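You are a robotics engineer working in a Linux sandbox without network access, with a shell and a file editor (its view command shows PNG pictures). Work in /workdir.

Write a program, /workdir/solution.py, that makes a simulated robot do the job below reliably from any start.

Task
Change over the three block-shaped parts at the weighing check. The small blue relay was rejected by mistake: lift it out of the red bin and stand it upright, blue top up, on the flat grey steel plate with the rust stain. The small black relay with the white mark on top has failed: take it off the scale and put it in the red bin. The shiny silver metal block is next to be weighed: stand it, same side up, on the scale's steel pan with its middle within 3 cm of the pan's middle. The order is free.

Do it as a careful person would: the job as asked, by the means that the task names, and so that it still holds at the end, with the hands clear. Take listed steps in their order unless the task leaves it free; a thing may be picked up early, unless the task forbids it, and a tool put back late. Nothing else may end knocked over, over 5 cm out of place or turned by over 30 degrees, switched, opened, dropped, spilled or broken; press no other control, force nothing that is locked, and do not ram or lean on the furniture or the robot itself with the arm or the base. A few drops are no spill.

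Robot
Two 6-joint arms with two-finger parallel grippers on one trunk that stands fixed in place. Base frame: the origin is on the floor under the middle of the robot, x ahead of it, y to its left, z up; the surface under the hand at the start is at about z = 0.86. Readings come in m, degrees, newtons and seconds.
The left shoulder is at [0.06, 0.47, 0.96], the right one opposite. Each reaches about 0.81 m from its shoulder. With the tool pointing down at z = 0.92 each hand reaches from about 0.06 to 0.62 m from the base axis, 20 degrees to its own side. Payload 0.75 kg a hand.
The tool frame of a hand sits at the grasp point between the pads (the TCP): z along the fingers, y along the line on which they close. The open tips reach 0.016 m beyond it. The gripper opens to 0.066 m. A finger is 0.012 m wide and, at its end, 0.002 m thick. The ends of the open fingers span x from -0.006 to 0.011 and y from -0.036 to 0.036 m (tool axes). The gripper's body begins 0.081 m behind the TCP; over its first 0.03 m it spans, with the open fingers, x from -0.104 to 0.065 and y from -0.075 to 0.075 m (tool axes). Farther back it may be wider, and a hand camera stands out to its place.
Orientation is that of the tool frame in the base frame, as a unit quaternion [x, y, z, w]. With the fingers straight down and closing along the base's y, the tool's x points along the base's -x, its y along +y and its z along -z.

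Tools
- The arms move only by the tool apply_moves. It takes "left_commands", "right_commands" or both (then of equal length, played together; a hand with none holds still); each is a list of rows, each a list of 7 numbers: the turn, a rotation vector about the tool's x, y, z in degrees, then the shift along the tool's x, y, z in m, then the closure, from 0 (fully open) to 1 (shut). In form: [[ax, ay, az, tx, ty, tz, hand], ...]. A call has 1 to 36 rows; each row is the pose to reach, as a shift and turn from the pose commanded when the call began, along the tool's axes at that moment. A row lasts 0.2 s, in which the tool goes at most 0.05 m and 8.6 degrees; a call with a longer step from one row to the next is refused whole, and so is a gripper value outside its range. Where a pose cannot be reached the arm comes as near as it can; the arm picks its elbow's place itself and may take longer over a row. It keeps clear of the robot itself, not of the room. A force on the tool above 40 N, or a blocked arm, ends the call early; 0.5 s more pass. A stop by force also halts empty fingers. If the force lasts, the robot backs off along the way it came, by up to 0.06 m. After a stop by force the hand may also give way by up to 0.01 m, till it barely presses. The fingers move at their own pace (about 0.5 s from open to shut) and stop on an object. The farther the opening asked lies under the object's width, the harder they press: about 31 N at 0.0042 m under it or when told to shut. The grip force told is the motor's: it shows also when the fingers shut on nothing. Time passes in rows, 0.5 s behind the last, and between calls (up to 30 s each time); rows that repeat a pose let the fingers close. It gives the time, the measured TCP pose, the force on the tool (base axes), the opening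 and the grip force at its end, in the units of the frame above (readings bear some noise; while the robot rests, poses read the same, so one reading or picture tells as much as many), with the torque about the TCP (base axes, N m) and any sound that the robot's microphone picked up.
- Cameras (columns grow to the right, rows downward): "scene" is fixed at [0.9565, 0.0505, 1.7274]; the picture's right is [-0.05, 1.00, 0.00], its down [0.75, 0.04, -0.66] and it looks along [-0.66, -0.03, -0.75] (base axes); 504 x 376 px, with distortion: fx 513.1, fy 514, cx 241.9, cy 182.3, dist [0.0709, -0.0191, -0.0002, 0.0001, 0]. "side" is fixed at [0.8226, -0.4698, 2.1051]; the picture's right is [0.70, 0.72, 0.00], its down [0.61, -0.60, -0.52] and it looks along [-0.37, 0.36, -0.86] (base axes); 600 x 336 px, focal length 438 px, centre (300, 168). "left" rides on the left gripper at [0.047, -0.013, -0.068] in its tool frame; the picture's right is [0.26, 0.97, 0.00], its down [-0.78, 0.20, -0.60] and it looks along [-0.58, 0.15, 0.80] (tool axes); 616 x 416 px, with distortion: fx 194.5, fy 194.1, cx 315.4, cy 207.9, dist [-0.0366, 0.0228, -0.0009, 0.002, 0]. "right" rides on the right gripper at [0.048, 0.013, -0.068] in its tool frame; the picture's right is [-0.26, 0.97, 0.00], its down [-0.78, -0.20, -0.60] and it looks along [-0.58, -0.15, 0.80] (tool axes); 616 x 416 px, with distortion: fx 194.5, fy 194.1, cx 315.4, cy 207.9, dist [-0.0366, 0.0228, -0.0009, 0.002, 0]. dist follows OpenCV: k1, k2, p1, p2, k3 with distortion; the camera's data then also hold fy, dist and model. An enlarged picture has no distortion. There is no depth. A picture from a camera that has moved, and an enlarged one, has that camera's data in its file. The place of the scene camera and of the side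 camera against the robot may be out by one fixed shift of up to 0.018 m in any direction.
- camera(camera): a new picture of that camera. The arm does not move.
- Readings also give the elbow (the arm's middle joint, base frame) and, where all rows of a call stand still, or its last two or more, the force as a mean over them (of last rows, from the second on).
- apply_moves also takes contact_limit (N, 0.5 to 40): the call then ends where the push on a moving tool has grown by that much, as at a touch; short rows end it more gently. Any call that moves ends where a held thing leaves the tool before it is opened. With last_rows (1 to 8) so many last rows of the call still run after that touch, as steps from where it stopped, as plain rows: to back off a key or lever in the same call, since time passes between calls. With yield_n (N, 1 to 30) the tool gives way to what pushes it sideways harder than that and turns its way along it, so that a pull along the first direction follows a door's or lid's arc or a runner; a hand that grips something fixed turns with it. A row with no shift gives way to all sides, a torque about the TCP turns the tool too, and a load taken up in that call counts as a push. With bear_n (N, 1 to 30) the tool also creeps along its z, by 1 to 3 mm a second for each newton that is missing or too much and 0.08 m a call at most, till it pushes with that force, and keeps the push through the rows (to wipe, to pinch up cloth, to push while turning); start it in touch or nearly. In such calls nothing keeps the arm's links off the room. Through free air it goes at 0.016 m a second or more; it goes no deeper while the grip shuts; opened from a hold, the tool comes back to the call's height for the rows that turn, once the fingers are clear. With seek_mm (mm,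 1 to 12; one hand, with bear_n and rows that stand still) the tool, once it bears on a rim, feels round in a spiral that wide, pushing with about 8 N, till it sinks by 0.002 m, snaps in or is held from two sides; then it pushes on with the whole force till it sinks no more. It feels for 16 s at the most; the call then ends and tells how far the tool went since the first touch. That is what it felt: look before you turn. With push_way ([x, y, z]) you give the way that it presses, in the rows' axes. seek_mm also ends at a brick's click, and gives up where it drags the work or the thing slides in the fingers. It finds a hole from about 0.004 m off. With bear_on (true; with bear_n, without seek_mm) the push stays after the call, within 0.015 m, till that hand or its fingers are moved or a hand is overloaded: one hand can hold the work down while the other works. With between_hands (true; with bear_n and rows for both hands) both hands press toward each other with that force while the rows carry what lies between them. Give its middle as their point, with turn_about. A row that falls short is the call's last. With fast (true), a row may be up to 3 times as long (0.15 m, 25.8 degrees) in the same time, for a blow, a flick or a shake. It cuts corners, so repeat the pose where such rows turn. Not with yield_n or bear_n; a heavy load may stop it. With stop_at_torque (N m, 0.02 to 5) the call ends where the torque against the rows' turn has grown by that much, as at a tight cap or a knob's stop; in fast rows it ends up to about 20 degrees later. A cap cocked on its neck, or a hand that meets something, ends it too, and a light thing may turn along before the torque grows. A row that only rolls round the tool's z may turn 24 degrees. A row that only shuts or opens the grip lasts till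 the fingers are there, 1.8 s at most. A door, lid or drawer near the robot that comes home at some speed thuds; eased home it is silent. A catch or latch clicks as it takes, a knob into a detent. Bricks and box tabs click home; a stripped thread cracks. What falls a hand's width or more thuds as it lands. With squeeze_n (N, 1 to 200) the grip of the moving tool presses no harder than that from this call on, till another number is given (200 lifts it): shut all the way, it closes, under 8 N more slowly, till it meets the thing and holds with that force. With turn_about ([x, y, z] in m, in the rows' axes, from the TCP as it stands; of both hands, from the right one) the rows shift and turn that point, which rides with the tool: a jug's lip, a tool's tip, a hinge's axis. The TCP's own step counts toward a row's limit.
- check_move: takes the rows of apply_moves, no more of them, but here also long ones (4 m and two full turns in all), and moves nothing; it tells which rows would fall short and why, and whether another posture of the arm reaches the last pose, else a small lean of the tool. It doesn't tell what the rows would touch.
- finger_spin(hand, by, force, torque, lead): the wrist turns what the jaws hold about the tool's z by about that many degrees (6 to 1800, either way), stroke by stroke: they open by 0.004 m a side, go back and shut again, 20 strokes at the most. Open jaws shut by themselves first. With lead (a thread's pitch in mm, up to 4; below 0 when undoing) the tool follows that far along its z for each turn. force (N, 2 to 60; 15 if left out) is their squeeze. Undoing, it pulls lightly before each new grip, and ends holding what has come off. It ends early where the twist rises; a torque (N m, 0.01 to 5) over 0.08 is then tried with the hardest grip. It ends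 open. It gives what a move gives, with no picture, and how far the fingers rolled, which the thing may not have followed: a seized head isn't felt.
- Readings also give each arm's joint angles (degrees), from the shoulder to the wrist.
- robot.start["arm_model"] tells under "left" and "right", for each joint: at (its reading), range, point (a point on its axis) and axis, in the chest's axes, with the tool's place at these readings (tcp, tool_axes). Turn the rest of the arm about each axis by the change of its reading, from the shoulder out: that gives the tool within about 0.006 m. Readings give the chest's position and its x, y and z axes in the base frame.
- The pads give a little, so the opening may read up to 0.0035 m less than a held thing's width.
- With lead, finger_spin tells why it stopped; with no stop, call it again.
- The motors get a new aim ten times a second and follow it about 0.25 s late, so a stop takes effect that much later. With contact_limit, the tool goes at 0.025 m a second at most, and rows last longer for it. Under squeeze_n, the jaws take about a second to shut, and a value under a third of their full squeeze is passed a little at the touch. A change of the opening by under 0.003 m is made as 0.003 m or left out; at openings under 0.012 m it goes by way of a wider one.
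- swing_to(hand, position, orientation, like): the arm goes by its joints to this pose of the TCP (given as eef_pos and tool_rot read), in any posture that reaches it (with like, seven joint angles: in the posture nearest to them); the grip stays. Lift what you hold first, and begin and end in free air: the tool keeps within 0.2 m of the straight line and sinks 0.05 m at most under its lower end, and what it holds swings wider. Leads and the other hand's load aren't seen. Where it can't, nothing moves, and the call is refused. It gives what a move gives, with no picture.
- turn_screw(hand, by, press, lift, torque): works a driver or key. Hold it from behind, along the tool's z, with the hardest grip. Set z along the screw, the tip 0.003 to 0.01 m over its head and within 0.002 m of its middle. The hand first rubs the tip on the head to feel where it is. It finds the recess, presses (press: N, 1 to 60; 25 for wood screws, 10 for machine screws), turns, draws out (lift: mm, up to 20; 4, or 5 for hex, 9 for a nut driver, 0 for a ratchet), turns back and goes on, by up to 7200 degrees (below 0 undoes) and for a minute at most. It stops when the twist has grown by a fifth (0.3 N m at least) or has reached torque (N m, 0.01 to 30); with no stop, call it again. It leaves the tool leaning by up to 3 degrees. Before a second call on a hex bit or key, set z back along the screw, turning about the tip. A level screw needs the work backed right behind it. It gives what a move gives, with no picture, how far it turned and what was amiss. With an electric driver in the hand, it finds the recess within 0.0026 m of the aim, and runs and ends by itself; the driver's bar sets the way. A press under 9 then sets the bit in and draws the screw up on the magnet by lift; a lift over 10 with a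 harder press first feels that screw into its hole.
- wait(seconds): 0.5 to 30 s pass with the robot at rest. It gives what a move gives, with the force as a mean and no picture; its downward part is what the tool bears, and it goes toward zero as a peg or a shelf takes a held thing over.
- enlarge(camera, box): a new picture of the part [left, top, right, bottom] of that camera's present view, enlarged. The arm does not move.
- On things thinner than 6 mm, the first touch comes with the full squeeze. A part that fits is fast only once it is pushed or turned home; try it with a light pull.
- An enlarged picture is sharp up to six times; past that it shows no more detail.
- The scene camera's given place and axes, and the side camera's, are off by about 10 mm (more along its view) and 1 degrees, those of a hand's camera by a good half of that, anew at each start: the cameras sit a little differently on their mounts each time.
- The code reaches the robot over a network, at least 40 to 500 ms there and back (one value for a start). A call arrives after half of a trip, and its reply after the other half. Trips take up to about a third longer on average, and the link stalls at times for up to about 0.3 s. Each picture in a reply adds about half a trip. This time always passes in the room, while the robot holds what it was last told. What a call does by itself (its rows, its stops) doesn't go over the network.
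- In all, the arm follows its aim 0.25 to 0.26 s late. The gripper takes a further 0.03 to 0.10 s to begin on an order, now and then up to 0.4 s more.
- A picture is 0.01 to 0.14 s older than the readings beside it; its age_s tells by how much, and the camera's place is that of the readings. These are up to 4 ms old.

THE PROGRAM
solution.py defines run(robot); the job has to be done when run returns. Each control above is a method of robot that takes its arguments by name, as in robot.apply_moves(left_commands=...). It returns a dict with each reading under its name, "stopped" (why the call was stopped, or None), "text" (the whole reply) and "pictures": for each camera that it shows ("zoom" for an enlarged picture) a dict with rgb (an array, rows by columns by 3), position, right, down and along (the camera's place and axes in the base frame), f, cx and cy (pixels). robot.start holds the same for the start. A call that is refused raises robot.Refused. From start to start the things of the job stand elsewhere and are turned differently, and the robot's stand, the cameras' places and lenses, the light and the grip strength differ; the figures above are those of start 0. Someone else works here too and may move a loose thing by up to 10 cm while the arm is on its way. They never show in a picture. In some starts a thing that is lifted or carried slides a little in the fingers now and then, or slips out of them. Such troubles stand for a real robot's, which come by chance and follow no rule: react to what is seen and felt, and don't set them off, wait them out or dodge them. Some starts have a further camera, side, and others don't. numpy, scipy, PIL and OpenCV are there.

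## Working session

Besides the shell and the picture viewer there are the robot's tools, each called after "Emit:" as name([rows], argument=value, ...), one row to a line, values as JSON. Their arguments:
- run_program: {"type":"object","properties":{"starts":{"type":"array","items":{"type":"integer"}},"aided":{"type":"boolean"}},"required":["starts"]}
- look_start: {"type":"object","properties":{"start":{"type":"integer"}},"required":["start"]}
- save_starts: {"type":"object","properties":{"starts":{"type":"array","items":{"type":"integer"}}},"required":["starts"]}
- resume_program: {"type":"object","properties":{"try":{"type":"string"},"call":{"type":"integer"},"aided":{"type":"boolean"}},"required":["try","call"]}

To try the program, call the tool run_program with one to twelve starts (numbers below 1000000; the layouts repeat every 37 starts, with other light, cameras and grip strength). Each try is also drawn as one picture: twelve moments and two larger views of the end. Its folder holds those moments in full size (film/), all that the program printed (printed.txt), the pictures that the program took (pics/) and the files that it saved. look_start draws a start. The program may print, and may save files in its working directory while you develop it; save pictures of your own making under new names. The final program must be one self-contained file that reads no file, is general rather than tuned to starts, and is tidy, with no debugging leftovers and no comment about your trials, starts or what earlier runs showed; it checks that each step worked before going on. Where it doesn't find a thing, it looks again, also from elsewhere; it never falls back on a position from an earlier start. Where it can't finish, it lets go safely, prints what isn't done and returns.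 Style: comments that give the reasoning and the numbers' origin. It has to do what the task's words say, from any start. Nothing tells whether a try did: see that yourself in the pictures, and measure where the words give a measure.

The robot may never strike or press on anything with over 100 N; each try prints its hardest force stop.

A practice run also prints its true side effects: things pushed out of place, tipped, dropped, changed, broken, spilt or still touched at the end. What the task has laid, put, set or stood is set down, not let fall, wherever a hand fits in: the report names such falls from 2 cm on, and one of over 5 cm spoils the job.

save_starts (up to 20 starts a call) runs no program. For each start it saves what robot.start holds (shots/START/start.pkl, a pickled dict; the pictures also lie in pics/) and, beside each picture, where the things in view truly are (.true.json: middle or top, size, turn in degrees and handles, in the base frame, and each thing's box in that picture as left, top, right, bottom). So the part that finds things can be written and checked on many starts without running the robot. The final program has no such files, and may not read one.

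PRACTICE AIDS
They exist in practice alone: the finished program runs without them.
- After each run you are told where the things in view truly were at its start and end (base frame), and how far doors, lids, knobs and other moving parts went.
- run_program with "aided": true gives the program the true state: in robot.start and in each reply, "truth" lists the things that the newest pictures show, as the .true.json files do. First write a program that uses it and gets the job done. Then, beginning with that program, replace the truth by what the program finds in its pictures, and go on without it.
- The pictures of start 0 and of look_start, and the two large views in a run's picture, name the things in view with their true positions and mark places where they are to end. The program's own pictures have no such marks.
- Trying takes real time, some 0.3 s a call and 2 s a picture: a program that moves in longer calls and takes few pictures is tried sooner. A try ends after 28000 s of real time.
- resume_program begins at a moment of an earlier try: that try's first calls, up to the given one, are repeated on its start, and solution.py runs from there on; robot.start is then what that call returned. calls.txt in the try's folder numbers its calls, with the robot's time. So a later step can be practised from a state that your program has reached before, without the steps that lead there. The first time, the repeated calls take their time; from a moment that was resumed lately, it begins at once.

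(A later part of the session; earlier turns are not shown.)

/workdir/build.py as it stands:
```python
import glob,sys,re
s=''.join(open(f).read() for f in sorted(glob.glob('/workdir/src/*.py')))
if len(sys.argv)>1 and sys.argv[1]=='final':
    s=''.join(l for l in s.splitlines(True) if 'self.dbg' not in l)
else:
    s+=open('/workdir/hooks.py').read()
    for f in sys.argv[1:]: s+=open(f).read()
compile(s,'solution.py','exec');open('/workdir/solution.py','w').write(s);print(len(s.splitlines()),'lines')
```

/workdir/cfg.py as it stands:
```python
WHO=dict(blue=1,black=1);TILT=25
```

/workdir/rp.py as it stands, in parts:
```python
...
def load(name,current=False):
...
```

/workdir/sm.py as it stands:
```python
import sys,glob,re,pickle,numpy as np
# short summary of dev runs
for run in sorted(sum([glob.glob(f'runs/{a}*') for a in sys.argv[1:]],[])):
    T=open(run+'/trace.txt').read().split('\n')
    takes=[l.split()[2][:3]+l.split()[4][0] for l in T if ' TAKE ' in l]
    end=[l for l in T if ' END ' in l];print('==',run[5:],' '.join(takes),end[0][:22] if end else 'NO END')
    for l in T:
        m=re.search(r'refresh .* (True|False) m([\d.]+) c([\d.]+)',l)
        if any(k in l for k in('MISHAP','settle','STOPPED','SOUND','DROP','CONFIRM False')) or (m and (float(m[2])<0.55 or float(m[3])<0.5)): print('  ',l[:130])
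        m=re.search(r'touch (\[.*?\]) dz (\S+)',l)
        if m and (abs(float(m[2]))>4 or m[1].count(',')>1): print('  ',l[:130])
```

Emit:
run_program(starts=[370,372,374,376,379,381,384,387], aided=true)

```text
start 370: the program ran to its end; ended at 206 s after 145 calls; force stops 0; side effects: none; picture: runs/035_start370/film.png
truly, at the start (base frame, m): skirted relay middle [0.45, 0.15, 0.887], turned -90.0 degrees; bare steel backing plate middle [0.262, 0.349, 0.865], turned -89.0 degrees; skirted relay middle [0.361, -0.171, 0.933], turned -13.0 degrees; red reject bin middle [0.49, 0.15, 0.922], turned -90.0 degrees; billet alloy block middle [0.293, 0.035, 0.883], turned -72.0 degrees; parts scale pan top [0.445, -0.16, 0.91], turned -180.0 degrees; scale tare key middle [0.265, -0.27, 0.894], slid to -0.0 (shut 0.0, open 0.002); scale power key middle [0.265, -0.22, 0.894], slid to -0.0 (shut 0.0, open 0.002); parts scale middle [0.41, -0.16, 0.885], turned -180.0 degrees
truly, at the end (base frame, m): skirted relay middle [0.265, 0.351, 0.893], turned -90.0 degrees; bare steel backing plate middle [0.262, 0.349, 0.865], turned -89.0 degrees; skirted relay middle [0.461, 0.138, 0.887], turned 0.0 degrees; red reject bin middle [0.49, 0.15, 0.922], turned -90.0 degrees; billet alloy block middle [0.447, -0.16, 0.933], turned -105.0 degrees; parts scale pan top [0.445, -0.16, 0.91], turned 180.0 degrees; scale power key middle [0.265, -0.22, 0.894], slid to -0.0 (shut 0.0, open 0.002); parts scale middle [0.41, -0.16, 0.885], turned 180.0 degrees; scale tare key middle [0.265, -0.27, 0.894], slid to -0.0 (shut 0.0, open 0.002)
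truly, parts that move: scale tare key slides from 0 (shut) to 2 (open) mm: -0 at the start, -0 to -0 on the way, -0 at the end; scale power key slides from 0 (shut) to 2 (open) mm: -0 at the start, -0 to -0 on the way, -0 at the end; degreaser spray bottle trigger turns from 0 (shut) to 20 (open) degrees: -0 at the start, -0 to -0 on the way, -0 at the end

start 372: the program ran to its end; ended at 240 s after 143 calls; force stops 0; side effects: none; picture: runs/035_start372/film.png
truly, at the start (base frame, m): skirted relay middle [0.45, 0.15, 0.887], turned -90.0 degrees; bare steel backing plate middle [0.305, 0.296, 0.865], turned -172.0 degrees; skirted relay middle [0.37, -0.115, 0.933], turned -20.0 degrees; red reject bin middle [0.49, 0.15, 0.922], turned -90.0 degrees; billet alloy block middle [0.291, 0.073, 0.883], turned -92.0 degrees; parts scale pan top [0.445, -0.16, 0.91], turned 180.0 degrees; scale power key middle [0.265, -0.22, 0.894], slid to -0.0 (shut 0.0, open 0.002); parts scale middle [0.41, -0.16, 0.885], turned 180.0 degrees; scale tare key middle [0.265, -0.27, 0.894], slid to -0.0 (shut 0.0, open 0.002)
truly, at the end (base frame, m): skirted relay middle [0.306, 0.296, 0.893], turned -121.0 degrees; bare steel backing plate middle [0.305, 0.296, 0.865], turned -172.0 degrees; skirted relay middle [0.46, 0.151, 0.887], turned 90.0 degrees; red reject bin middle [0.49, 0.15, 0.922], turned -90.0 degrees; billet alloy block middle [0.452, -0.158, 0.933], turned -120.0 degrees; parts scale pan top [0.445, -0.16, 0.91], turned 180.0 degrees; scale power key middle [0.265, -0.22, 0.894], slid to -0.0 (shut 0.0, open 0.002); parts scale middle [0.41, -0.16, 0.885], turned 180.0 degrees; scale tare key middle [0.265, -0.27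, 0.894], slid to -0.0 (shut 0.0, open 0.002)
truly, parts that move: scale power key slides from 0 (shut) to 2 (open) mm: -0 at the start, -0 to -0 on the way, -0 at the end; scale tare key slides from 0 (shut) to 2 (open) mm: -0 at the start, -0 to -0 on the way, -0 at the end; degreaser spray bottle trigger turns from 0 (shut) to 20 (open) degrees: -0 at the start, -0 to -0 on the way, -0 at the end

start 374: the program ran to its end; ended at 197 s after 143 calls; force stops 0; side effects: none; picture: runs/035_start374/film.png
truly, at the start (base frame, m): skirted relay middle [0.45, 0.2, 0.887], turned -90.0 degrees; bare steel backing plate middle [0.295, 0.352, 0.865], turned 89.0 degrees; skirted relay middle [0.387, -0.067, 0.933], turned -105.0 degrees; red reject bin middle [0.49, 0.2, 0.922], turned -90.0 degrees; billet alloy block middle [0.239, 0.18, 0.883], turned 167.0 degrees; parts scale pan top [0.445, -0.11, 0.91], turned -180.0 degrees; scale tare key middle [0.265, -0.22, 0.894], slid to -0.0 (shut 0.0, open 0.002); scale power key middle [0.265, -0.17, 0.894], slid to -0.0 (shut 0.0, open 0.002)
truly, at the end (base frame, m): skirted relay middle [0.295, 0.349, 0.893], turned -90.0 degrees; bare steel backing plate middle [0.295, 0.352, 0.865], turned 89.0 degrees; skirted relay middle [0.462, 0.178, 0.887], turned -90.0 degrees; red reject bin middle [0.49, 0.2, 0.922], turned -90.0 degrees; billet alloy block middle [0.445, -0.107, 0.933], turned 138.0 degrees; parts scale pan top [0.445, -0.11, 0.91], turned 180.0 degrees; scale power key middle [0.265, -0.17, 0.894], slid to -0.0 (shut 0.0, open 0.002); scale tare key middle [0.265, -0.22, 0.894], slid to -0.0 (shut 0.0, open 0.002); parts scale middle [0.41, -0.11, 0.885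], turned 180.0 degrees; intake tube middle [0.716, -0.231, 0.911], turned -90.0 degrees
truly, parts that move: scale tare key slides from 0 (shut) to 2 (open) mm: -0 at the start, -0 to -0 on the way, -0 at the end; scale power key slides from 0 (shut) to 2 (open) mm: -0 at the start, -0 to -0 on the way, -0 at the end

start 376: the program ran to its end; ended at 205 s after 144 calls; force stops 0; side effects: none; picture: runs/035_start376/film.png
truly, at the start (base frame, m): skirted relay middle [0.45, 0.15, 0.887], turned -90.0 degrees; bare steel backing plate middle [0.302, 0.34, 0.865], turned -28.0 degrees; skirted relay middle [0.34, -0.21, 0.933], turned -171.0 degrees; red reject bin middle [0.49, 0.15, 0.922], turned -90.0 degrees; billet alloy block middle [0.248, 0.089, 0.883], turned 65.0 degrees; parts scale pan top [0.445, -0.16, 0.91], turned -180.0 degrees; scale tare key middle [0.265, -0.27, 0.894], slid to -0.0 (shut 0.0, open 0.002); scale power key middle [0.265, -0.22, 0.894], slid to -0.0 (shut 0.0, open 0.002); parts scale middle [0.41, -0.16, 0.885], turned -180.0 degrees
truly, at the end (base frame, m): skirted relay middle [0.302, 0.343, 0.893], turned -90.0 degrees; bare steel backing plate middle [0.302, 0.34, 0.865], turned -28.0 degrees; skirted relay middle [0.461, 0.14, 0.887], turned -90.0 degrees; red reject bin middle [0.49, 0.15, 0.922], turned -90.0 degrees; billet alloy block middle [0.448, -0.16, 0.933], turned 31.0 degrees; parts scale pan top [0.445, -0.16, 0.91], turned -180.0 degrees; scale power key middle [0.265, -0.22, 0.894], slid to -0.0 (shut 0.0, open 0.002); parts scale middle [0.41, -0.16, 0.885], turned -180.0 degrees; scale tare key middle [0.265, -0.27, 0.894], slid to -0.0 (shut 0.0, open 0.002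)
truly, parts that move: scale tare key slides from 0 (shut) to 2 (open) mm: -0 at the start, -0 to -0 on the way, -0 at the end; scale power key slides from 0 (shut) to 2 (open) mm: -0 at the start, -0 to -0 on the way, -0 at the end; degreaser spray bottle trigger turns from 0 (shut) to 20 (open) degrees: -0 at the start, -0 to -0 on the way, -0 at the end

start 379: the program ran to its end; ended at 356 s after 262 calls; force stops 0; side effects: none; picture: runs/035_start379/film.png
truly, at the start (base frame, m): skirted relay middle [0.45, 0.15, 0.887], turned -90.0 degrees; bare steel backing plate middle [0.299, 0.314, 0.865], turned 5.0 degrees; skirted relay middle [0.402, -0.069, 0.933], turned -73.0 degrees; red reject bin middle [0.49, 0.15, 0.922], turned -90.0 degrees; billet alloy block middle [0.32, 0.124, 0.883], turned -169.0 degrees; parts scale pan top [0.445, -0.16, 0.91], turned -180.0 degrees; scale tare key middle [0.265, -0.27, 0.894], slid to -0.0 (shut 0.0, open 0.002); scale power key middle [0.265, -0.22, 0.894], slid to -0.0 (shut 0.0, open 0.002); parts scale middle [0.41, -0.16, 0.885], turned -180.0 degrees
truly, at the end (base frame, m): skirted relay middle [0.297, 0.31, 0.893], turned -105.0 degrees; bare steel backing plate middle [0.299, 0.314, 0.865], turned 5.0 degrees; skirted relay middle [0.461, 0.14, 0.887], turned 0.0 degrees; red reject bin middle [0.49, 0.15, 0.922], turned -90.0 degrees; billet alloy block middle [0.446, -0.158, 0.933], turned 122.0 degrees; parts scale pan top [0.445, -0.16, 0.91], turned -180.0 degrees; scale power key middle [0.265, -0.22, 0.894], slid to -0.0 (shut 0.0, open 0.002); parts scale middle [0.41, -0.16, 0.885], turned -180.0 degrees; scale tare key middle [0.265, -0.27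, 0.894], slid to -0.0 (shut 0.0, open 0.002)
truly, parts that move: scale tare key slides from 0 (shut) to 2 (open) mm: -0 at the start, -0 to -0 on the way, -0 at the end; scale power key slides from 0 (shut) to 2 (open) mm: -0 at the start, -0 to -0 on the way, -0 at the end; degreaser spray bottle trigger turns from 0 (shut) to 20 (open) degrees: -0 at the start, -0 to -0 on the way, -0 at the end
Planning anew: the silver block has slid down by 21 mm.
Planning anew: the silver block has slipped out.
The silver block has fallen. Its top and underside look alike, so which is which is judged by how far it rolled, and may be wrong.

start 381: the program ran to its end; ended at 218 s after 155 calls; force stops 0; side effects: none; picture: runs/035_start381/film.png
truly, at the start (base frame, m): skirted relay middle [0.45, 0.15, 0.887], turned -90.0 degrees; bare steel backing plate middle [0.334, 0.344, 0.865], turned 137.0 degrees; skirted relay middle [0.376, -0.222, 0.933], turned -129.0 degrees; red reject bin middle [0.49, 0.15, 0.922], turned -90.0 degrees; billet alloy block middle [0.322, 0.162, 0.883], turned -136.0 degrees; parts scale pan top [0.445, -0.16, 0.91], turned -180.0 degrees; scale tare key middle [0.265, -0.27, 0.894], slid to -0.0 (shut 0.0, open 0.002); scale power key middle [0.265, -0.22, 0.894], slid to -0.0 (shut 0.0, open 0.002); parts scale middle [0.41, -0.16, 0.885], turned -180.0 degrees
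truly, at the end (base frame, m): skirted relay middle [0.335, 0.346, 0.893], turned -105.0 degrees; bare steel backing plate middle [0.334, 0.344, 0.865], turned 137.0 degrees; skirted relay middle [0.461, 0.149, 0.887], turned -90.0 degrees; red reject bin middle [0.49, 0.15, 0.922], turned -90.0 degrees; billet alloy block middle [0.448, -0.163, 0.933], turned -149.0 degrees; parts scale pan top [0.445, -0.16, 0.91], turned -180.0 degrees; scale power key middle [0.265, -0.22, 0.894], slid to -0.0 (shut 0.0, open 0.002); parts scale middle [0.41, -0.16, 0.885], turned -180.0 degrees; scale tare key middle [0.265, -0.27, 0.894], slid to -0.0 (shut 0.0, open 0.002)
truly, parts that move: scale tare key slides from 0 (shut) to 2 (open) mm: -0 at the start, -0 to -0 on the way, -0 at the end; scale power key slides from 0 (shut) to 2 (open) mm: -0 at the start, -0 to -0 on the way, -0 at the end; degreaser spray bottle trigger turns from 0 (shut) to 20 (open) degrees: -0 at the start, -0 to -0 on the way, -0 at the end
Planning anew: the black relay is not as planned for.

start 384: the program ran to its end; ended at 256 s after 183 calls; force stops 2, the hardest at 40 N; side effects: none; picture: runs/035_start384/film.png
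truly, at the start (base frame, m): skirted relay middle [0.45, 0.2, 0.887], turned -90.0 degrees; bare steel backing plate middle [0.297, 0.349, 0.865], turned 96.0 degrees; skirted relay middle [0.331, -0.189, 0.933], turned -72.0 degrees; red reject bin middle [0.49, 0.2, 0.922], turned -90.0 degrees; billet alloy block middle [0.312, 0.132, 0.883], turned 70.0 degrees; parts scale pan top [0.445, -0.11, 0.91], turned -180.0 degrees; scale tare key middle [0.265, -0.22, 0.894], slid to -0.0 (shut 0.0, open 0.002); scale power key middle [0.265, -0.17, 0.894], slid to -0.0 (shut 0.0, open 0.002)
truly, at the end (base frame, m): skirted relay middle [0.296, 0.349, 0.893], turned -104.0 degrees; bare steel backing plate middle [0.297, 0.349, 0.865], turned 96.0 degrees; skirted relay middle [0.462, 0.178, 0.887], turned -90.0 degrees; red reject bin middle [0.49, 0.2, 0.922], turned -90.0 degrees; billet alloy block middle [0.447, -0.117, 0.933], turned 17.0 degrees; parts scale pan top [0.445, -0.11, 0.91], turned 180.0 degrees; scale power key middle [0.265, -0.17, 0.894], slid to -0.0 (shut 0.0, open 0.002); scale tare key middle [0.265, -0.22, 0.894], slid to -0.0 (shut 0.0, open 0.002); parts scale middle [0.41, -0.11, 0.885], turned 180.0 degrees; intake tube middle [0.716, -0.231, 0.911], turned -90.0 degrees
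truly, parts that move: scale tare key slides from 0 (shut) to 2 (open) mm: -0 at the start, -0 to -0 on the way, -0 at the end; scale power key slides from 0 (shut) to 2 (open) mm: -0 at the start, -0 to -0 on the way, -0 at the end
Planning anew: the silver block has slid down by 14 mm.
Planning anew: the left arm was stopped: stopped in row 2 (left hand): the force on the tool passed its limit at 40 N (the readings are from after the stop); the commanded pose is now the measured one.
Planning anew: the left arm was stopped: stopped in row 2 (left hand): the force on the tool passed its limit at 40 N (the readings are from after the stop); the commanded pose is now the measured one.

start 387: the program ran to its end; ended at 254 s after 148 calls; force stops 0; side effects: none; picture: runs/035_start387/film.png
truly, at the start (base frame, m): skirted relay middle [0.45, 0.2, 0.887], turned -90.0 degrees; bare steel backing plate middle [0.328, 0.38, 0.865], turned -91.0 degrees; skirted relay middle [0.432, -0.081, 0.933], turned -13.0 degrees; red reject bin middle [0.49, 0.2, 0.922], turned -90.0 degrees; billet alloy block middle [0.331, 0.088, 0.883], turned 9.0 degrees; parts scale pan top [0.445, -0.11, 0.91], turned -180.0 degrees; scale tare key middle [0.265, -0.22, 0.894], slid to -0.0 (shut 0.0, open 0.002); scale power key middle [0.265, -0.17, 0.894], slid to -0.0 (shut 0.0, open 0.002)
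truly, at the end (base frame, m): skirted relay middle [0.331, 0.379, 0.893], turned -90.0 degrees; bare steel backing plate middle [0.328, 0.38, 0.865], turned -91.0 degrees; skirted relay middle [0.462, 0.18, 0.887], turned 0.0 degrees; red reject bin middle [0.49, 0.2, 0.922], turned -90.0 degrees; billet alloy block middle [0.447, -0.109, 0.933], turned -13.0 degrees; parts scale pan top [0.445, -0.11, 0.91], turned 180.0 degrees; scale power key middle [0.265, -0.17, 0.894], slid to -0.0 (shut 0.0, open 0.002); scale tare key middle [0.265, -0.22, 0.894], slid to -0.0 (shut 0.0, open 0.002); parts scale middle [0.41, -0.11, 0.885], turned 180.0 degrees; intake tube middle [0.716, -0.231, 0.911], turned -90.0 degrees
truly, parts that move: scale tare key slides from 0 (shut) to 2 (open) mm: -0 at the start, -0 to -0 on the way, -0 at the end; scale power key slides from 0 (shut) to 2 (open) mm: -0 at the start, -0 to -0 on the way, -0 at the end
```

```bash
cd /workdir && python3 sm.py 035 && cat runs/035_start384/trace.txt | cut -c1-220 && cat tb.py
```

```text
== 035_start370 blul blar blal silr 145 END cpu 25 sim 204
    35   touch [11.0, 4.1, 0.1] dz -0.6 Fz [6.7, 7.3, 14.3, 11.2]
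    63    settle n1 [0.8 0.7 4.7] [-0.1 -0.5 -0.2] lag [ 1.5  1.8 26.6]
== 035_start372 blul silr blar blal 143 END cpu 26 sim 237
    63    settle n0 [-0.8 -1.2 -4.7] [ 0.7  0.1 -0.3] lag [ 2.3 -2.1 -5.1]
    82    settle n0 [ 0.3 -0.5  4.6] [-0.2  0.1  0. ] lag [ 0.4  3.7 24.5]
   111    settle n1 [-0.8  0.6  4.4] [-0.3 -0.6 -0.1] lag [-1.4 -0.6 21.9]
== 035_start374 blul blar blal silr 143 END cpu 25 sim 195
    65   refresh steel plate right False m0.28 c1.00 s0.93 (294,349,-91) z860
   126    settle n0 [-0.  -2.6 -4.2] [0.3 0.7 0.3] lag [ 3.   5.6 10.1]
   128    settle n1 [ 0.4 -2.5 -3.8] [ 0.4  0.4 -0. ] lag [-0.8  0.1 -1.5]
== 035_start376 blul silr blar blal 144 END cpu 24 sim 204
    15    settle n0 [-0.9 -1.  -5.1] [ 0.6  0.6 -0. ] lag [-0.   0.6 -6.3]
    16    settle n0 [-0.5 -1.  -5.4] [ 0.7 -0.  -0.7] lag [-0.   0.6 -6.3]
    95   touch [10.4, 1.1, 0.0] dz 1.7 Fz [-3.1, 9.2, 9.8, 7.9]
   115   refresh black relay left False m0.41 c0.99 s0.92 (294,68,60) z860
   131   touch [8.9, -0.0] dz 5.3 Fz [5.6, 8.9, 9.3]
== 035_start379 blul blar blal sill silr sill sill silr 262 END cpu 46 sim 355
    55    settle n0 [-1.   1.   4.7] [-0.6 -0.2  0.1] lag [-0.9  1.2 24.4]
    66   touch [21.9, 0.0] dz -5.0 Fz [6.0, 4.5, 8.5]
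   122 MISHAP the silver block has slid down by 21 mm
   144    settle n0 [-0.2 -1.  -4.9] [-0.2  0.4 -0.3] lag [0.7 0.8 1.3]
   156 STOPPED stopped in row 1 (right hand): the held thing left the tool; the commanded pose is now the measured one | time_s: 211.
   156 MISHAP the silver block has slipped out
   175    settle n0 [-0.6 -0.5 -4.7] [ 0.4 -0.3 -0.1] lag [ 0.9  1.9 -6.1]
   247    settle n0 [-0.5  0.1 -4.8] [ 0.2  0.4 -0. ] lag [ 0.4 -0.4 -4.6]
   248    settle n0 [-0.5  0.1 -4.8] [ 0.2  0.4 -0. ] lag [ 0.4 -0.4 -4.6]
== 035_start381 blul blar blar blal silr 155 END cpu 27 sim 216
    48   refresh black relay right True m0.01 c0.00 s1.00 (452,-251,-46) z910
    48 MISHAP the black relay is not as planned for
    65    settle n0 [ 1.  -1.8  4.7] [ 0.2 -0.4  0.2] lag [-0.  -2.5 23.4]
    69    settle n0 [-1.1  0.1 -5.3] [-0.1  0.2 -0.2] lag [-1.   0.1  0.7]
    70    settle n0 [-1.6  0.4 -4.8] [-0.1  0.2 -0.3] lag [-1.   0.1  0.7]
== 035_start384 blul blar blal sill silr 183 END cpu 29 sim 255
   126 MISHAP the silver block has slid down by 14 mm
   127 STOPPED stopped in row 2 (left hand): the force on the tool passed its limit at 40 N (the readings are from after the stop); t
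   127 MISHAP the left arm was stopped: stopped in row 2 (left hand): the force on the tool passed its limit at 40 N (the readings ar
   128 STOPPED stopped in row 2 (left hand): the force on the tool passed its limit at 40 N (the readings are from after the stop); t
   128 MISHAP the left arm was stopped: stopped in row 2 (left hand): the force on the tool passed its limit at 40 N (the readings ar
   143   refresh silver block left False m0.39 c1.00 s0.80 (366,-66,30) z910
   164    settle n1 [-2.3 -1.9  3.4] [-0.1  0.2  0. ] lag [ 1.   3.1 31.2]
   171   touch [9.0, -0.1] dz 5.1 Fz [4.5, 2.8, 5.8]
== 035_start387 blul blar blal silr 148 END cpu 26 sim 250
    90    settle n0 [-0.3 -2.4 -4.5] [ 0.3 -0.   0.1] lag [ 1.6 -1.9  7.4]
  0 FIND ['red bin', 'scale', 'steel plate', 'blue relay', 'black relay', 'silver block']
  4   afresh red bin scene 0.74 (497,180,1) z860
  4  locate red bin True (497,180,1) z860 [(0.29, (50, 19)), (0.05, (55, 24))]
  4   afresh scale scene 0.90 (455,-127,2) z860
  4  locate scale True (455,-127,2) z860 [(0.55, (46, -13))]
  5  mount left True [ 1.4  5.4 -2.6]
  7  mount right True [ 4.9 -3.4  4.2]
  8   afresh steel plate scene 0.76 (295,348,-83) z860
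  8  locate steel plate True (299,349,-84) z860 [(0.99, (30, 35)), (0.99, (28, 35)), (0.97, (30, 35))]
  8   afresh blue relay left 0.90 (453,202,-1) z864
  8  locate blue relay True (452,202,-1) z864 [(0.36, (45, 20)), (0.36, (45, 20)), (0.36, (45, 20)), (0.36, (45, 20)), (0.35, (45, 20)), (0.34, (45, 20))]
  8   afresh black relay right 0.89 (336,-190,21) z910
  8  locate black relay True (336,-191,19) z910 [(0.34, (34, -19)), (0.34, (34, -19)), (0.34, (34, -19)), (0.33, (34, -19)), (0.33, (34, -19)), (0.32, (34, -19))]
  8   afresh silver block scene 0.48 (317,132,69) z860
  8  locate silver block True (318,136,67) z860 [(0.17, (32, 13)), (0.16, (31, 14)), (0.16, (32, 13)), (-0.14, (28, -28)), (-0.25, (28, -38)), (-0.25, (36, 12))]
  8 TAKE blue relay left (455,202,-1) z864 w27 tilt5 h27 yaw89 cost[4.5, 103.5, 4.7]
 16   refresh blue relay left True m0.89 c1.00 s1.00 (453,202,-0) z864
 20   refresh blue relay left True m0.83 c1.00 s0.95 (452,202,-0) z864
 21   fingers 0 -> 26.9 28.2
 21 DELIVER blue relay left (array([299., 350., 870.]), 75, np.float64(0.1))
 33   touch [15.6, 0.1] dz -1.0 Fz [7.3, 9.8, 11.7]
 37   refresh blue relay left True m0.89 c1.00 s1.00 (298,350,-13) z870
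 37 TAKE black relay right (336,-191,19) z910 w27 tilt-10 h27 yaw19 cost[6.1, 4.7]
 46   refresh black relay right True m0.87 c1.00 s1.00 (335,-191,18) z910
 50   refresh black relay right True m0.88 c1.00 s0.89 (335,-191,18) z910
 51   fingers 0 -> 26.9 28.0
 51 DELIVER black relay right (array([344.,   0., 910.]), 30, np.float64(5.7))
 62   touch [18.0, -0.0] dz 0.6 Fz [5.2, 7.5, 6.3]
 66   refresh black relay right True m0.89 c1.00 s1.00 (345,-1,30) z910
 66 TAKE black relay left (345,-1,30) z910 w27 tilt-5 h27 yaw-60 cost[2.2, 6.4]
 75   refresh black relay left True m0.91 c1.00 s1.00 (343,1,30) z910
 79   refresh black relay left True m0.84 c1.00 s0.95 (343,1,30) z910
 80   fingers 0 -> 26.9 27.8
 80 DELIVER black relay left (array([460., 182., 864.]), -90, np.float64(0.8))
 96   touch [15.9, 0.0] dz -0.7 Fz [7.0, 12.7, 7.6]
100   refresh black relay left True m0.89 c1.00 s1.00 (459,180,1) z864
100 TAKE silver block left (312,136,67) z860 w42 tilt-40 h29 yaw-23 cost[4.9]
109   refresh silver block left True m0.72 c1.00 s0.94 (311,136,68) z860
113   refresh silver block left True m0.78 c1.00 s0.99 (312,136,68) z860
115   fingers 0 -> 40.9 27.7
115   GAUGE True 0.0409 [42. 54. 46.] 0 [0. 0. 1.]
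115 DELIVER silver block left (array([ 445., -109.,  910.]), -60, np.float64(0.6))
126 MISHAP the silver block has slid down by 14 mm
126 DELIVER silver block left (array([365., -60., 910.]), -60, np.float64(3.6))
127 STOPPED stopped in row 2 (left hand): the force on the tool passed its limit at 40 N (the readings are from after the stop); the commanded pose is now the measured one | time_s: 181.5 left_eef_pos: [0.4445, -0.1096, 
127 MISHAP the left arm was stopped: stopped in row 2 (left hand): the force on the tool passed its limit at 40 N (the readings are from after the stop); the commanded pose is now the measured one
127 DELIVER silver block left (array([365., -60., 910.]), -60, np.float64(3.6))
128 STOPPED stopped in row 2 (left hand): the force on the tool passed its limit at 40 N (the readings are from after the stop); the commanded pose is now the measured one | time_s: 183.2 left_eef_pos: [0.4446, -0.1097, 
128 MISHAP the left arm was stopped: stopped in row 2 (left hand): the force on the tool passed its limit at 40 N (the readings are from after the stop); the commanded pose is now the measured one
128 DELIVER silver block left (array([365., -60., 910.]), -60, np.float64(3.6))
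139   touch [15.1, 0.1] dz 0.9 Fz [-1.4, 9.6, 8.5]
143   refresh silver block left False m0.39 c1.00 s0.80 (366,-66,30) z910
143 TAKE silver block right (366,-66,30) z910 w42 tilt-5 h27 yaw120 cost[0.1]
155  RECONSIDER steel plate [-0.05, 0.36, 0.27] (295,350,-84) z860
155   afresh silver block right 0.76 (364,-59,30) z910
155   refresh silver block right True m0.76 c1.00 s1.00 (364,-59,30) z910
160   refresh silver block right True m0.55 c1.00 s0.91 (366,-55,30) z910
162   fingers 0 -> 41.3 27.9
162   GAUGE True 0.0413 [42. 54. 46.] 0 [0. 0. 1.]
162 DELIVER silver block right (array([ 448., -107.,  910.]), 105, np.float64(0.0))
164    settle n1 [-2.3 -1.9  3.4] [-0.1  0.2  0. ] lag [ 1.   3.1 31.2]
171   touch [9.0, -0.1] dz 5.1 Fz [4.5, 2.8, 5.8]
175   refresh silver block right True m0.77 c1.00 s1.00 (450,-105,16) z910
183 CONFIRM True [np.float64(-0.0), np.float64(0.04), np.float64(0.07), np.float64(0.01)]
183 END cpu 29 sim 255.0 red b(492,206,1) z860 scale(451,-106,1) z860 steel(296,351,-84) z860 blue (295,351,-13) z870 black(462,184,1) z864 silve(449,-106,16) z910
183 offsets [ 0.5 -0.  -0.1  0.5  1.3 -0.1] [ 1.3  1.  -1.6 -2.  -0.5  4.1]
import sys,pickle,glob,numpy as np
run=glob.glob(f'runs/{sys.argv[1]}*')[0];S,LOG,OV=pickle.load(open(run+'/log.pkl','rb'));name,side=sys.argv[2:4];a,b=map(int,sys.argv[4:6])
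for c,n,k,r,p in LOG:
    if a<=c<=b:
        t=r.get('truth') or [];t=t['things'] if isinstance(t,dict) else t
        x=[(np.round(np.array(x['centre'])*1000).astype(int).tolist(),x['yaw'],x.get('tilt')) for x in t if name in x['name']]
        print(c,n[:5],r.get('time_s'),np.round(np.array(r.get(side+'_eef_pos',[]))*1000).astype(int).tolist(),r.get(side+'_width'),r.get(side+'_wrist_force'),x,'B' if 'bear_n' in k else '',(r.get('stopped') or '')[:60],[l for l in r['text'].split('\n') if 'heard' in l] or '')
```

```bash
cd /workdir && python3 tb.py 035_start384 billet left 113 143; python3 - <<'E'
import pickle,numpy as np
S,LOG,OV=pickle.load(open('/workdir/runs/035_start384/log.pkl','rb'))
np.set_printoptions(precision=4,suppress=True,linewidth=200)
for c,n,k,r,p in LOG:
    if 122<=c<=130:
        print(c,n,r.get('left_joint angles'),r.get('left_wrist_torque'));
        if 'left_commands' in k: print(np.array(k['left_commands']))
E
```

```text
113 camer None [] None None [([312, 132, 883], 70.0, 0)]   
114 apply 164.1 [302, 129, 889] 0.0659 [-0.6, 0.7, -7.4] [([312, 132, 883], 70.0, 0)]   
115 apply 165.3 [302, 127, 891] 0.0409 [2.7, -2.8, -2.1] [([311, 130, 884], 70.0, 0)]   
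116 apply 166.8 [301, 129, 918] 0.0409 [1.4, 1.1, -14.0] [([309, 132, 909], 70.0, 0)]   
117 apply 168.1 [303, 128, 950] 0.0409 [1.6, -0.5, -13.4] [([311, 131, 942], 70.0, 0)]   
118 apply 169.3 [302, 125, 979] 0.0409 [1.1, -0.4, -12.9] [([310, 129, 970], 69.0, 1)]   
119 apply 170.6 [304, 127, 1009] 0.0409 [1.7, -0.8, -13.5] [([311, 130, 1000], 69.0, 1)]   
120 apply 171.6 [304, 127, 1028] 0.0409 [0.7, -0.6, -13.3] [([311, 130, 1019], 69.0, 0)]   
121 camer None [] None None [([311, 130, 1019], 69.0, 0)]   
122 apply 174.3 [341, 64, 969] 0.0409 [-8.2, 13.1, -3.7] [([347, 67, 959], 60.0, 1)]   
123 apply 176.6 [399, -35, 970] 0.0409 [-12.7, 18.9, -6.1] [([403, -33, 946], 43.0, 2)]   
124 apply 178.4 [443, -110, 968] 0.0409 [-18.0, 24.4, -5.4] [([446, -110, 943], 31.0, 6)]   
125 apply 179.3 [446, -111, 968] 0.0409 [-20.0, 29.3, -8.9] [([449, -111, 943], 32.0, 6)]   
126 camer None [] None None [([448, -111, 943], 32.0, 6)]   
127 apply 181.5 [444, -110, 967] 0.0409 [3.6, -6.7, 2.5] [([447, -110, 942], 32.0, 6)]  stopped in row 2 (left hand): the force on the tool passed i 
128 apply 183.2 [445, -110, 971] 0.0409 [3.0, -3.7, 0.8] [([447, -110, 946], 32.0, 7)]  stopped in row 2 (left hand): the force on the tool passed i 
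129 apply 184.6 [445, -109, 976] 0.0409 [2.3, -3.4, -10.7] [([447, -110, 951], 32.0, 7)]   
130 apply 185.4 [444, -109, 987] 0.0409 [0.7, -2.0, -11.0] [([447, -110, 962], 32.0, 7)]   
131 camer None [] None None [([447, -110, 963], 32.0, 8)]   
132 apply 188.2 [363, -61, 990] 0.0409 [14.0, -22.8, -1.1] [([366, -60, 965], 32.0, 5)]   
133 apply 189.0 [363, -60, 988] 0.0409 [0.1, -0.7, 1.5] [([366, -60, 963], 31.0, 5)]   
134 apply 189.8 [365, -63, 984] 0.0409 [-10.9, 18.9, -4.4] [([368, -62, 959], 32.0, 5)]   
135 camer None [] None None [([368, -63, 959], 32.0, 5)]   
136 apply 191.3 [363, -60, 977] 0.0409 [11.1, -16.9, -2.2] [([366, -59, 952], 32.0, 3)]   
137 apply 192.2 [361, -60, 975] 0.0409 [10.1, -15.7, -1.4] [([364, -59, 950], 32.0, 4)]   
138 apply 195.8 [362, -63, 960] 0.0409 [3.7, -4.6, 9.6] [([366, -63, 936], 32.0, 6)] B  
139 apply 199.4 [362, -63, 960] 0.0409 [1.9, -4.6, 8.5] [([366, -63, 936], 32.0, 6)] B  
140 apply 201.5 [362, -64, 960] 0.0659 [-2.2, 2.8, -0.3] [([365, -63, 933], 31.0, 0)]   
141 apply 202.8 [361, -64, 989] 0.0659 [-0.6, 0.9, -10.1] [([365, -63, 933], 31.0, 0)]   
142 apply 203.8 [361, -62, 1026] 0.0659 [0.2, 0.3, -8.3] [([365, -63, 933], 31.0, 0)]   
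143 camer None [] None None [([365, -63, 933], 31.0, 0)]   
122 apply_moves [62.2, 8.7, 0.0, 105.8, -32.5, 33.7, 52.8] [0.45, 0.03, 0.26]
[[-0.0576  0.0409 -0.4906  0.0002 -0.0004  0.      1.    ]
 [ 0.4787  1.4759  1.9989 -0.002  -0.0104  0.0196  1.    ]
 [ 1.6323  1.8225  3.5536 -0.0104 -0.019   0.0277  1.    ]
 [ 2.7976  2.1276  5.1062 -0.0187 -0.0275  0.0359  1.    ]
 [ 2.6513  2.9428  5.8776 -0.0013 -0.026   0.0564  1.    ]
 [ 3.0959  3.1089  6.3903  0.0097 -0.0278  0.0739  1.    ]
 [ 3.5443  3.2776  6.903   0.0209 -0.0296  0.0914  1.    ]
 [ 5.2705  2.7867  8.1851  0.0058 -0.0419  0.0972  1.    ]]
123 apply_moves [57.7, 27.6, 0.0, 76.7, -8.0, 36.8, 14.6] [-0.31, -0.21, -0.04]
[[ 1.6655  0.2563  1.4596 -0.0103 -0.007   0.0083  1.    ]
 [ 2.8441  0.3156  3.0253 -0.0202 -0.0134  0.0166  1.    ]
 [ 4.024   0.3357  4.5898 -0.0301 -0.0197  0.025   1.    ]
 [ 4.8865  0.7654  6.1747 -0.0385 -0.0249  0.0333  1.    ]
 [ 6.1012  0.7297  7.7422 -0.0482 -0.0313  0.0416  1.    ]
 [ 7.3193  0.6536  9.3084 -0.0579 -0.0377  0.05    1.    ]
 [ 8.541   0.5372 10.8732 -0.0676 -0.0441  0.0582  1.    ]
 [ 9.7665  0.38   12.4365 -0.0772 -0.0505  0.0665  1.    ]]
124 apply_moves [55.5, 46.2, 0.0, 46.1, 5.0, 44.3, -6.3] [0.45, 0.22, -0.01]
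[[ 1.123  -0.6744  1.4964 -0.0119 -0.0029  0.0089  1.    ]
 [ 2.2903 -0.9041  3.0684 -0.0225 -0.0056  0.0178  1.    ]
 [ 3.4588 -1.1741  4.6421 -0.033  -0.0083  0.0268  1.    ]
 [ 4.6291 -1.4852  6.2179 -0.0435 -0.011   0.0357  1.    ]
 [ 5.8021 -1.8385  7.7974 -0.0539 -0.0138  0.0446  1.    ]
 [ 6.9839 -4.7865  9.277  -0.0664 -0.0165  0.0531  1.    ]]
125 apply_moves [55.5, 47.3, 0.0, 43.9, 4.4, 45.8, -5.8] [-0.31, -0.3, -0.01]
[[-0.1112  1.1187 -0.1743  0.0017  0.0002  0.0008  1.    ]]
126 camera None None
127 apply_moves [55.5, 46.6, 0.0, 45.5, 4.8, 44.7, -5.8] [0.37, 0.13, -0.03]
[[-0.141  -2.3429  0.086  -0.0158 -0.0002 -0.0195  1.    ]
 [-0.1859 -3.3409  0.128  -0.0221 -0.0002 -0.0266  1.    ]]
128 apply_moves [55.5, 46.1, 0.0, 45.9, 4.9, 44.2, -5.8] [0.11, -0.03, 0.02]
[[-0.1152 -2.6438  0.1235 -0.019  -0.0004 -0.0211  1.    ]
 [-0.15   -3.6422  0.1675 -0.0255 -0.0005 -0.0285  1.    ]]
129 apply_moves [55.5, 45.9, 0.0, 45.3, 4.8, 44.9, -5.8] [-0.37, -0.15, 0.03]
[[-0.0792 -2.5944  0.174  -0.023  -0.0005 -0.0234  1.    ]
 [-0.0896 -3.0936  0.2036 -0.0282 -0.0007 -0.0294  1.    ]]
130 apply_moves [55.4, 45.2, 0.0, 45.0, 4.9, 45.3, -5.8] [-0.32, -0.16, 0.04]
[[-0.0197 -0.9985  0.0578 -0.008  -0.0004 -0.008   1.    ]]
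```

```bash
cd /workdir && cat inj.py && python3 build.py cfg.py inj.py && ls runs | grep -E '^03[3]'
```

```text
# ---- dev: let a part fall on its way, once for each relay or for the block
INJ=dict(WHO)
_low=Planner.low_way
def _lw(P,side,part,grip,a,b):
    way=_low(P,side,part,grip,a,b);key=part.name.split()[0]
    if INJ.get(key):
        INJ[key]-=1;PEND[:]=[way]
    return way
Planner.low_way=_lw
PEND=[]
_fol=Arm.follow
def _f(A,tools,stride):
    if PEND and tools is PEND[0]:
        PEND.clear();rng=np.random.default_rng(int(abs(A.reading[0,3])*1e4)+CALL[0]);k=max(1,int(len(tools)*rng.uniform(0.15,0.9)))
        _fol(A,tools[:k],stride)
        t=lifted(A.tool,rng.uniform(0.015,0.04))@frame(turn=(0,rng.choice([-1,1])*rng.uniform(TILT*.5,TILT)*DEG,0))
        a=A.link.angles(t)
        if a[4]*np.cos(a[3])<14*DEG: t=lifted(A.tool,0.03)
        A.go(t,0.01,0.035,10);tr('DROP',A.part.name,(A.tool[:3,3]*1000).round())
        A.set_fingers(FULL_OPENING);p,A.part=A.part,None;A.rise(A.tool[2,3]+0.03);A.set_fingers(0);A.part=p
        A._check_load()
    _fol(A,tools,stride)
Arm.follow=_f
1910 lines
033_start275
033_start276
033_start277
033_start278
```

Emit:
run_program(starts=[277,408,411,415], aided=true)

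```text
start 277: the program ran to its end; ended at 382 s after 222 calls; force stops 0; side effects: relay tipped; relay was dropped, not set down; picture: runs/036_start277/film.png
truly, at the start (base frame, m): skirted relay middle [0.45, 0.2, 0.887], turned -90.0 degrees; bare steel backing plate middle [0.281, 0.388, 0.865], turned 108.0 degrees; skirted relay middle [0.335, -0.154, 0.933], turned -39.0 degrees; red reject bin middle [0.49, 0.2, 0.922], turned -90.0 degrees; billet alloy block middle [0.264, 0.132, 0.883], turned 46.0 degrees; parts scale pan top [0.445, -0.11, 0.91], turned -180.0 degrees; scale tare key middle [0.265, -0.22, 0.894], slid to -0.0 (shut 0.0, open 0.002); scale power key middle [0.265, -0.17, 0.894], slid to -0.0 (shut 0.0, open 0.002); parts scale middle [0.41, -0.11, 0.885], turned -180.0 degrees
truly, at the end (base frame, m): skirted relay middle [0.428, 0.163, 0.878], turned -60.0 degrees; bare steel backing plate middle [0.281, 0.388, 0.865], turned 108.0 degrees; skirted relay middle [0.492, 0.207, 0.887], turned -179.0 degrees; red reject bin middle [0.49, 0.199, 0.922], turned -90.0 degrees; billet alloy block middle [0.447, -0.112, 0.933], turned 17.0 degrees; parts scale pan top [0.445, -0.11, 0.91], turned -180.0 degrees; scale power key middle [0.265, -0.17, 0.894], slid to -0.0 (shut 0.0, open 0.002); scale tare key middle [0.265, -0.22, 0.894], slid to -0.0 (shut 0.0, open 0.002); parts scale middle [0.41, -0.11, 0.885], turned -180.0 degrees; intake tube middle [0.716, -0.231, 0.911], turned -90.0 degrees
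truly, parts that move: scale tare key slides from 0 (shut) to 2 (open) mm: -0 at the start, -0 to -0 on the way, -0 at the end; scale power key slides from 0 (shut) to 2 (open) mm: -0 at the start, -0 to -0 on the way, -0 at the end; degreaser spray bottle trigger turns from 0 (shut) to 20 (open) degrees: -0 at the start, -0 to -0 on the way, -0 at the end
Planning anew: the blue relay has slipped out.
Planning anew: the black relay has slipped out.
Not done: the blue relay is not in its place.

start 408: the program ran to its end; ended at 688 s after 382 calls; force stops 0; side effects: none; picture: runs/036_start408/film.png
truly, at the start (base frame, m): skirted relay middle [0.45, 0.1, 0.887], turned -90.0 degrees; bare steel backing plate middle [0.352, 0.286, 0.865], turned -110.0 degrees; skirted relay middle [0.406, -0.226, 0.933], turned 2.0 degrees; red reject bin middle [0.49, 0.1, 0.922], turned -90.0 degrees; billet alloy block middle [0.288, 0.059, 0.883], turned -53.0 degrees; parts scale pan top [0.445, -0.21, 0.91], turned -180.0 degrees; scale power key middle [0.265, -0.27, 0.894], slid to -0.0 (shut 0.0, open 0.002); parts scale middle [0.41, -0.21, 0.885], turned -180.0 degrees; scale tare key middle [0.265, -0.32, 0.894], slid to -0.0 (shut 0.0, open 0.002)
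truly, at the end (base frame, m): skirted relay middle [0.351, 0.283, 0.893], turned 13.0 degrees; bare steel backing plate middle [0.352, 0.286, 0.865], turned -110.0 degrees; skirted relay middle [0.462, 0.08, 0.878], turned -90.0 degrees; red reject bin middle [0.49, 0.1, 0.922], turned -90.0 degrees; billet alloy block middle [0.446, -0.208, 0.933], turned -89.0 degrees; parts scale pan top [0.445, -0.21, 0.91], turned -180.0 degrees; scale power key middle [0.265, -0.27, 0.894], slid to -0.0 (shut 0.0, open 0.002); parts scale middle [0.41, -0.21, 0.885], turned -180.0 degrees; scale tare key middle [0.265, -0.32, 0.894], slid to -0.0 (shut 0.0, open 0.002); wire brush middle [0.3, 0.6, 0.88], turned -90.0 degrees
truly, parts that move: scale power key slides from 0 (shut) to 2 (open) mm: -0 at the start, -0 to -0 on the way, -0 at the end; scale tare key slides from 0 (shut) to 2 (open) mm: -0 at the start, -0 to -0 on the way, -0 at the end
Planning anew: the blue relay has slipped out.
Planning anew: the black relay has slipped out.
Planning anew: the black relay has slipped out.
Planning anew: the black relay has slid down by 24 mm.
Planning anew: the black relay is not standing where it was set down.
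Planning anew: the blue relay is not where it was.
Planning anew: the blue relay is not where it was.

start 411: the program ran to its end; ended at 681 s after 427 calls; force stops 0; side effects: relay was dropped, not set down; picture: runs/036_start411/film.png
truly, at the start (base frame, m): skirted relay middle [0.45, 0.2, 0.887], turned -90.0 degrees; bare steel backing plate middle [0.295, 0.352, 0.865], turned 89.0 degrees; skirted relay middle [0.387, -0.067, 0.933], turned -105.0 degrees; red reject bin middle [0.49, 0.2, 0.922], turned -90.0 degrees; billet alloy block middle [0.239, 0.18, 0.883], turned 167.0 degrees; parts scale pan top [0.445, -0.11, 0.91], turned -180.0 degrees; scale tare key middle [0.265, -0.22, 0.894], slid to -0.0 (shut 0.0, open 0.002); scale power key middle [0.265, -0.17, 0.894], slid to -0.0 (shut 0.0, open 0.002); parts scale middle [0.41, -0.11, 0.885], turned -180.0 degrees
truly, at the end (base frame, m): skirted relay middle [0.297, 0.391, 0.893], turned -150.0 degrees; bare steel backing plate middle [0.295, 0.352, 0.865], turned 89.0 degrees; skirted relay middle [0.465, 0.191, 0.878], turned -179.0 degrees; red reject bin middle [0.49, 0.2, 0.922], turned -90.0 degrees; billet alloy block middle [0.446, -0.108, 0.933], turned -163.0 degrees; parts scale pan top [0.445, -0.11, 0.91], turned 180.0 degrees; scale power key middle [0.265, -0.17, 0.894], slid to -0.0 (shut 0.0, open 0.002); scale tare key middle [0.265, -0.22, 0.894], slid to -0.0 (shut 0.0, open 0.002); parts scale middle [0.41, -0.11, 0.885], turned 180.0 degrees; intake tube middle [0.716, -0.231, 0.911], turned -90.0 degrees
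truly, parts that move: scale tare key slides from 0 (shut) to 2 (open) mm: -0 at the start, -0 to -0 on the way, -0 at the end; scale power key slides from 0 (shut) to 2 (open) mm: -0 at the start, -0 to -0 on the way, -0 at the end
Planning anew: the blue relay has slipped out.
Planning anew: the left arm was stopped: out of reach.
Planning anew: the blue relay is not standing where it was set down.
Planning anew: the blue relay is not as planned for.
Planning anew: the blue relay is not as planned for.
Planning anew: the black relay has slipped out.
Planning anew: the left arm has met something.
Planning anew: the left arm has met something.
Planning anew: the left arm has met something.
Planning anew: the fingers missed the black relay.
Planning anew: the fingers missed the black relay.

start 415: the program ran to its end; ended at 414 s after 247 calls; force stops 0; side effects: none; picture: runs/036_start415/film.png
truly, at the start (base frame, m): skirted relay middle [0.45, 0.15, 0.887], turned -90.0 degrees; bare steel backing plate middle [0.327, 0.303, 0.865], turned 15.0 degrees; skirted relay middle [0.38, -0.22, 0.933], turned -49.0 degrees; red reject bin middle [0.49, 0.15, 0.922], turned -90.0 degrees; billet alloy block middle [0.246, 0.103, 0.883], turned 45.0 degrees; parts scale pan top [0.445, -0.16, 0.91], turned -180.0 degrees; scale tare key middle [0.265, -0.27, 0.894], slid to -0.0 (shut 0.0, open 0.002); scale power key middle [0.265, -0.22, 0.894], slid to -0.0 (shut 0.0, open 0.002); parts scale middle [0.41, -0.16, 0.885], turned -180.0 degrees
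truly, at the end (base frame, m): skirted relay middle [0.327, 0.306, 0.893], turned 106.0 degrees; bare steel backing plate middle [0.327, 0.303, 0.865], turned 16.0 degrees; skirted relay middle [0.46, 0.15, 0.887], turned 1.0 degrees; red reject bin middle [0.49, 0.15, 0.922], turned -90.0 degrees; billet alloy block middle [0.448, -0.161, 0.933], turned 2.0 degrees; parts scale pan top [0.445, -0.16, 0.91], turned -180.0 degrees; scale power key middle [0.265, -0.22, 0.894], slid to -0.0 (shut 0.0, open 0.002); parts scale middle [0.41, -0.16, 0.885], turned -180.0 degrees; scale tare key middle [0.265, -0.27, 0.894], slid to -0.0 (shut 0.0, open 0.002)
truly, parts that move: scale tare key slides from 0 (shut) to 2 (open) mm: -0 at the start, -0 to -0 on the way, -0 at the end; scale power key slides from 0 (shut) to 2 (open) mm: -0 at the start, -0 to -0 on the way, -0 at the end; degreaser spray bottle trigger turns from 0 (shut) to 20 (open) degrees: -0 at the start, -0 to -0 on the way, -0 at the end
Planning anew: the blue relay has slipped out.
Planning anew: the black relay is not as planned for.
Planning anew: the black relay has slipped out.
```

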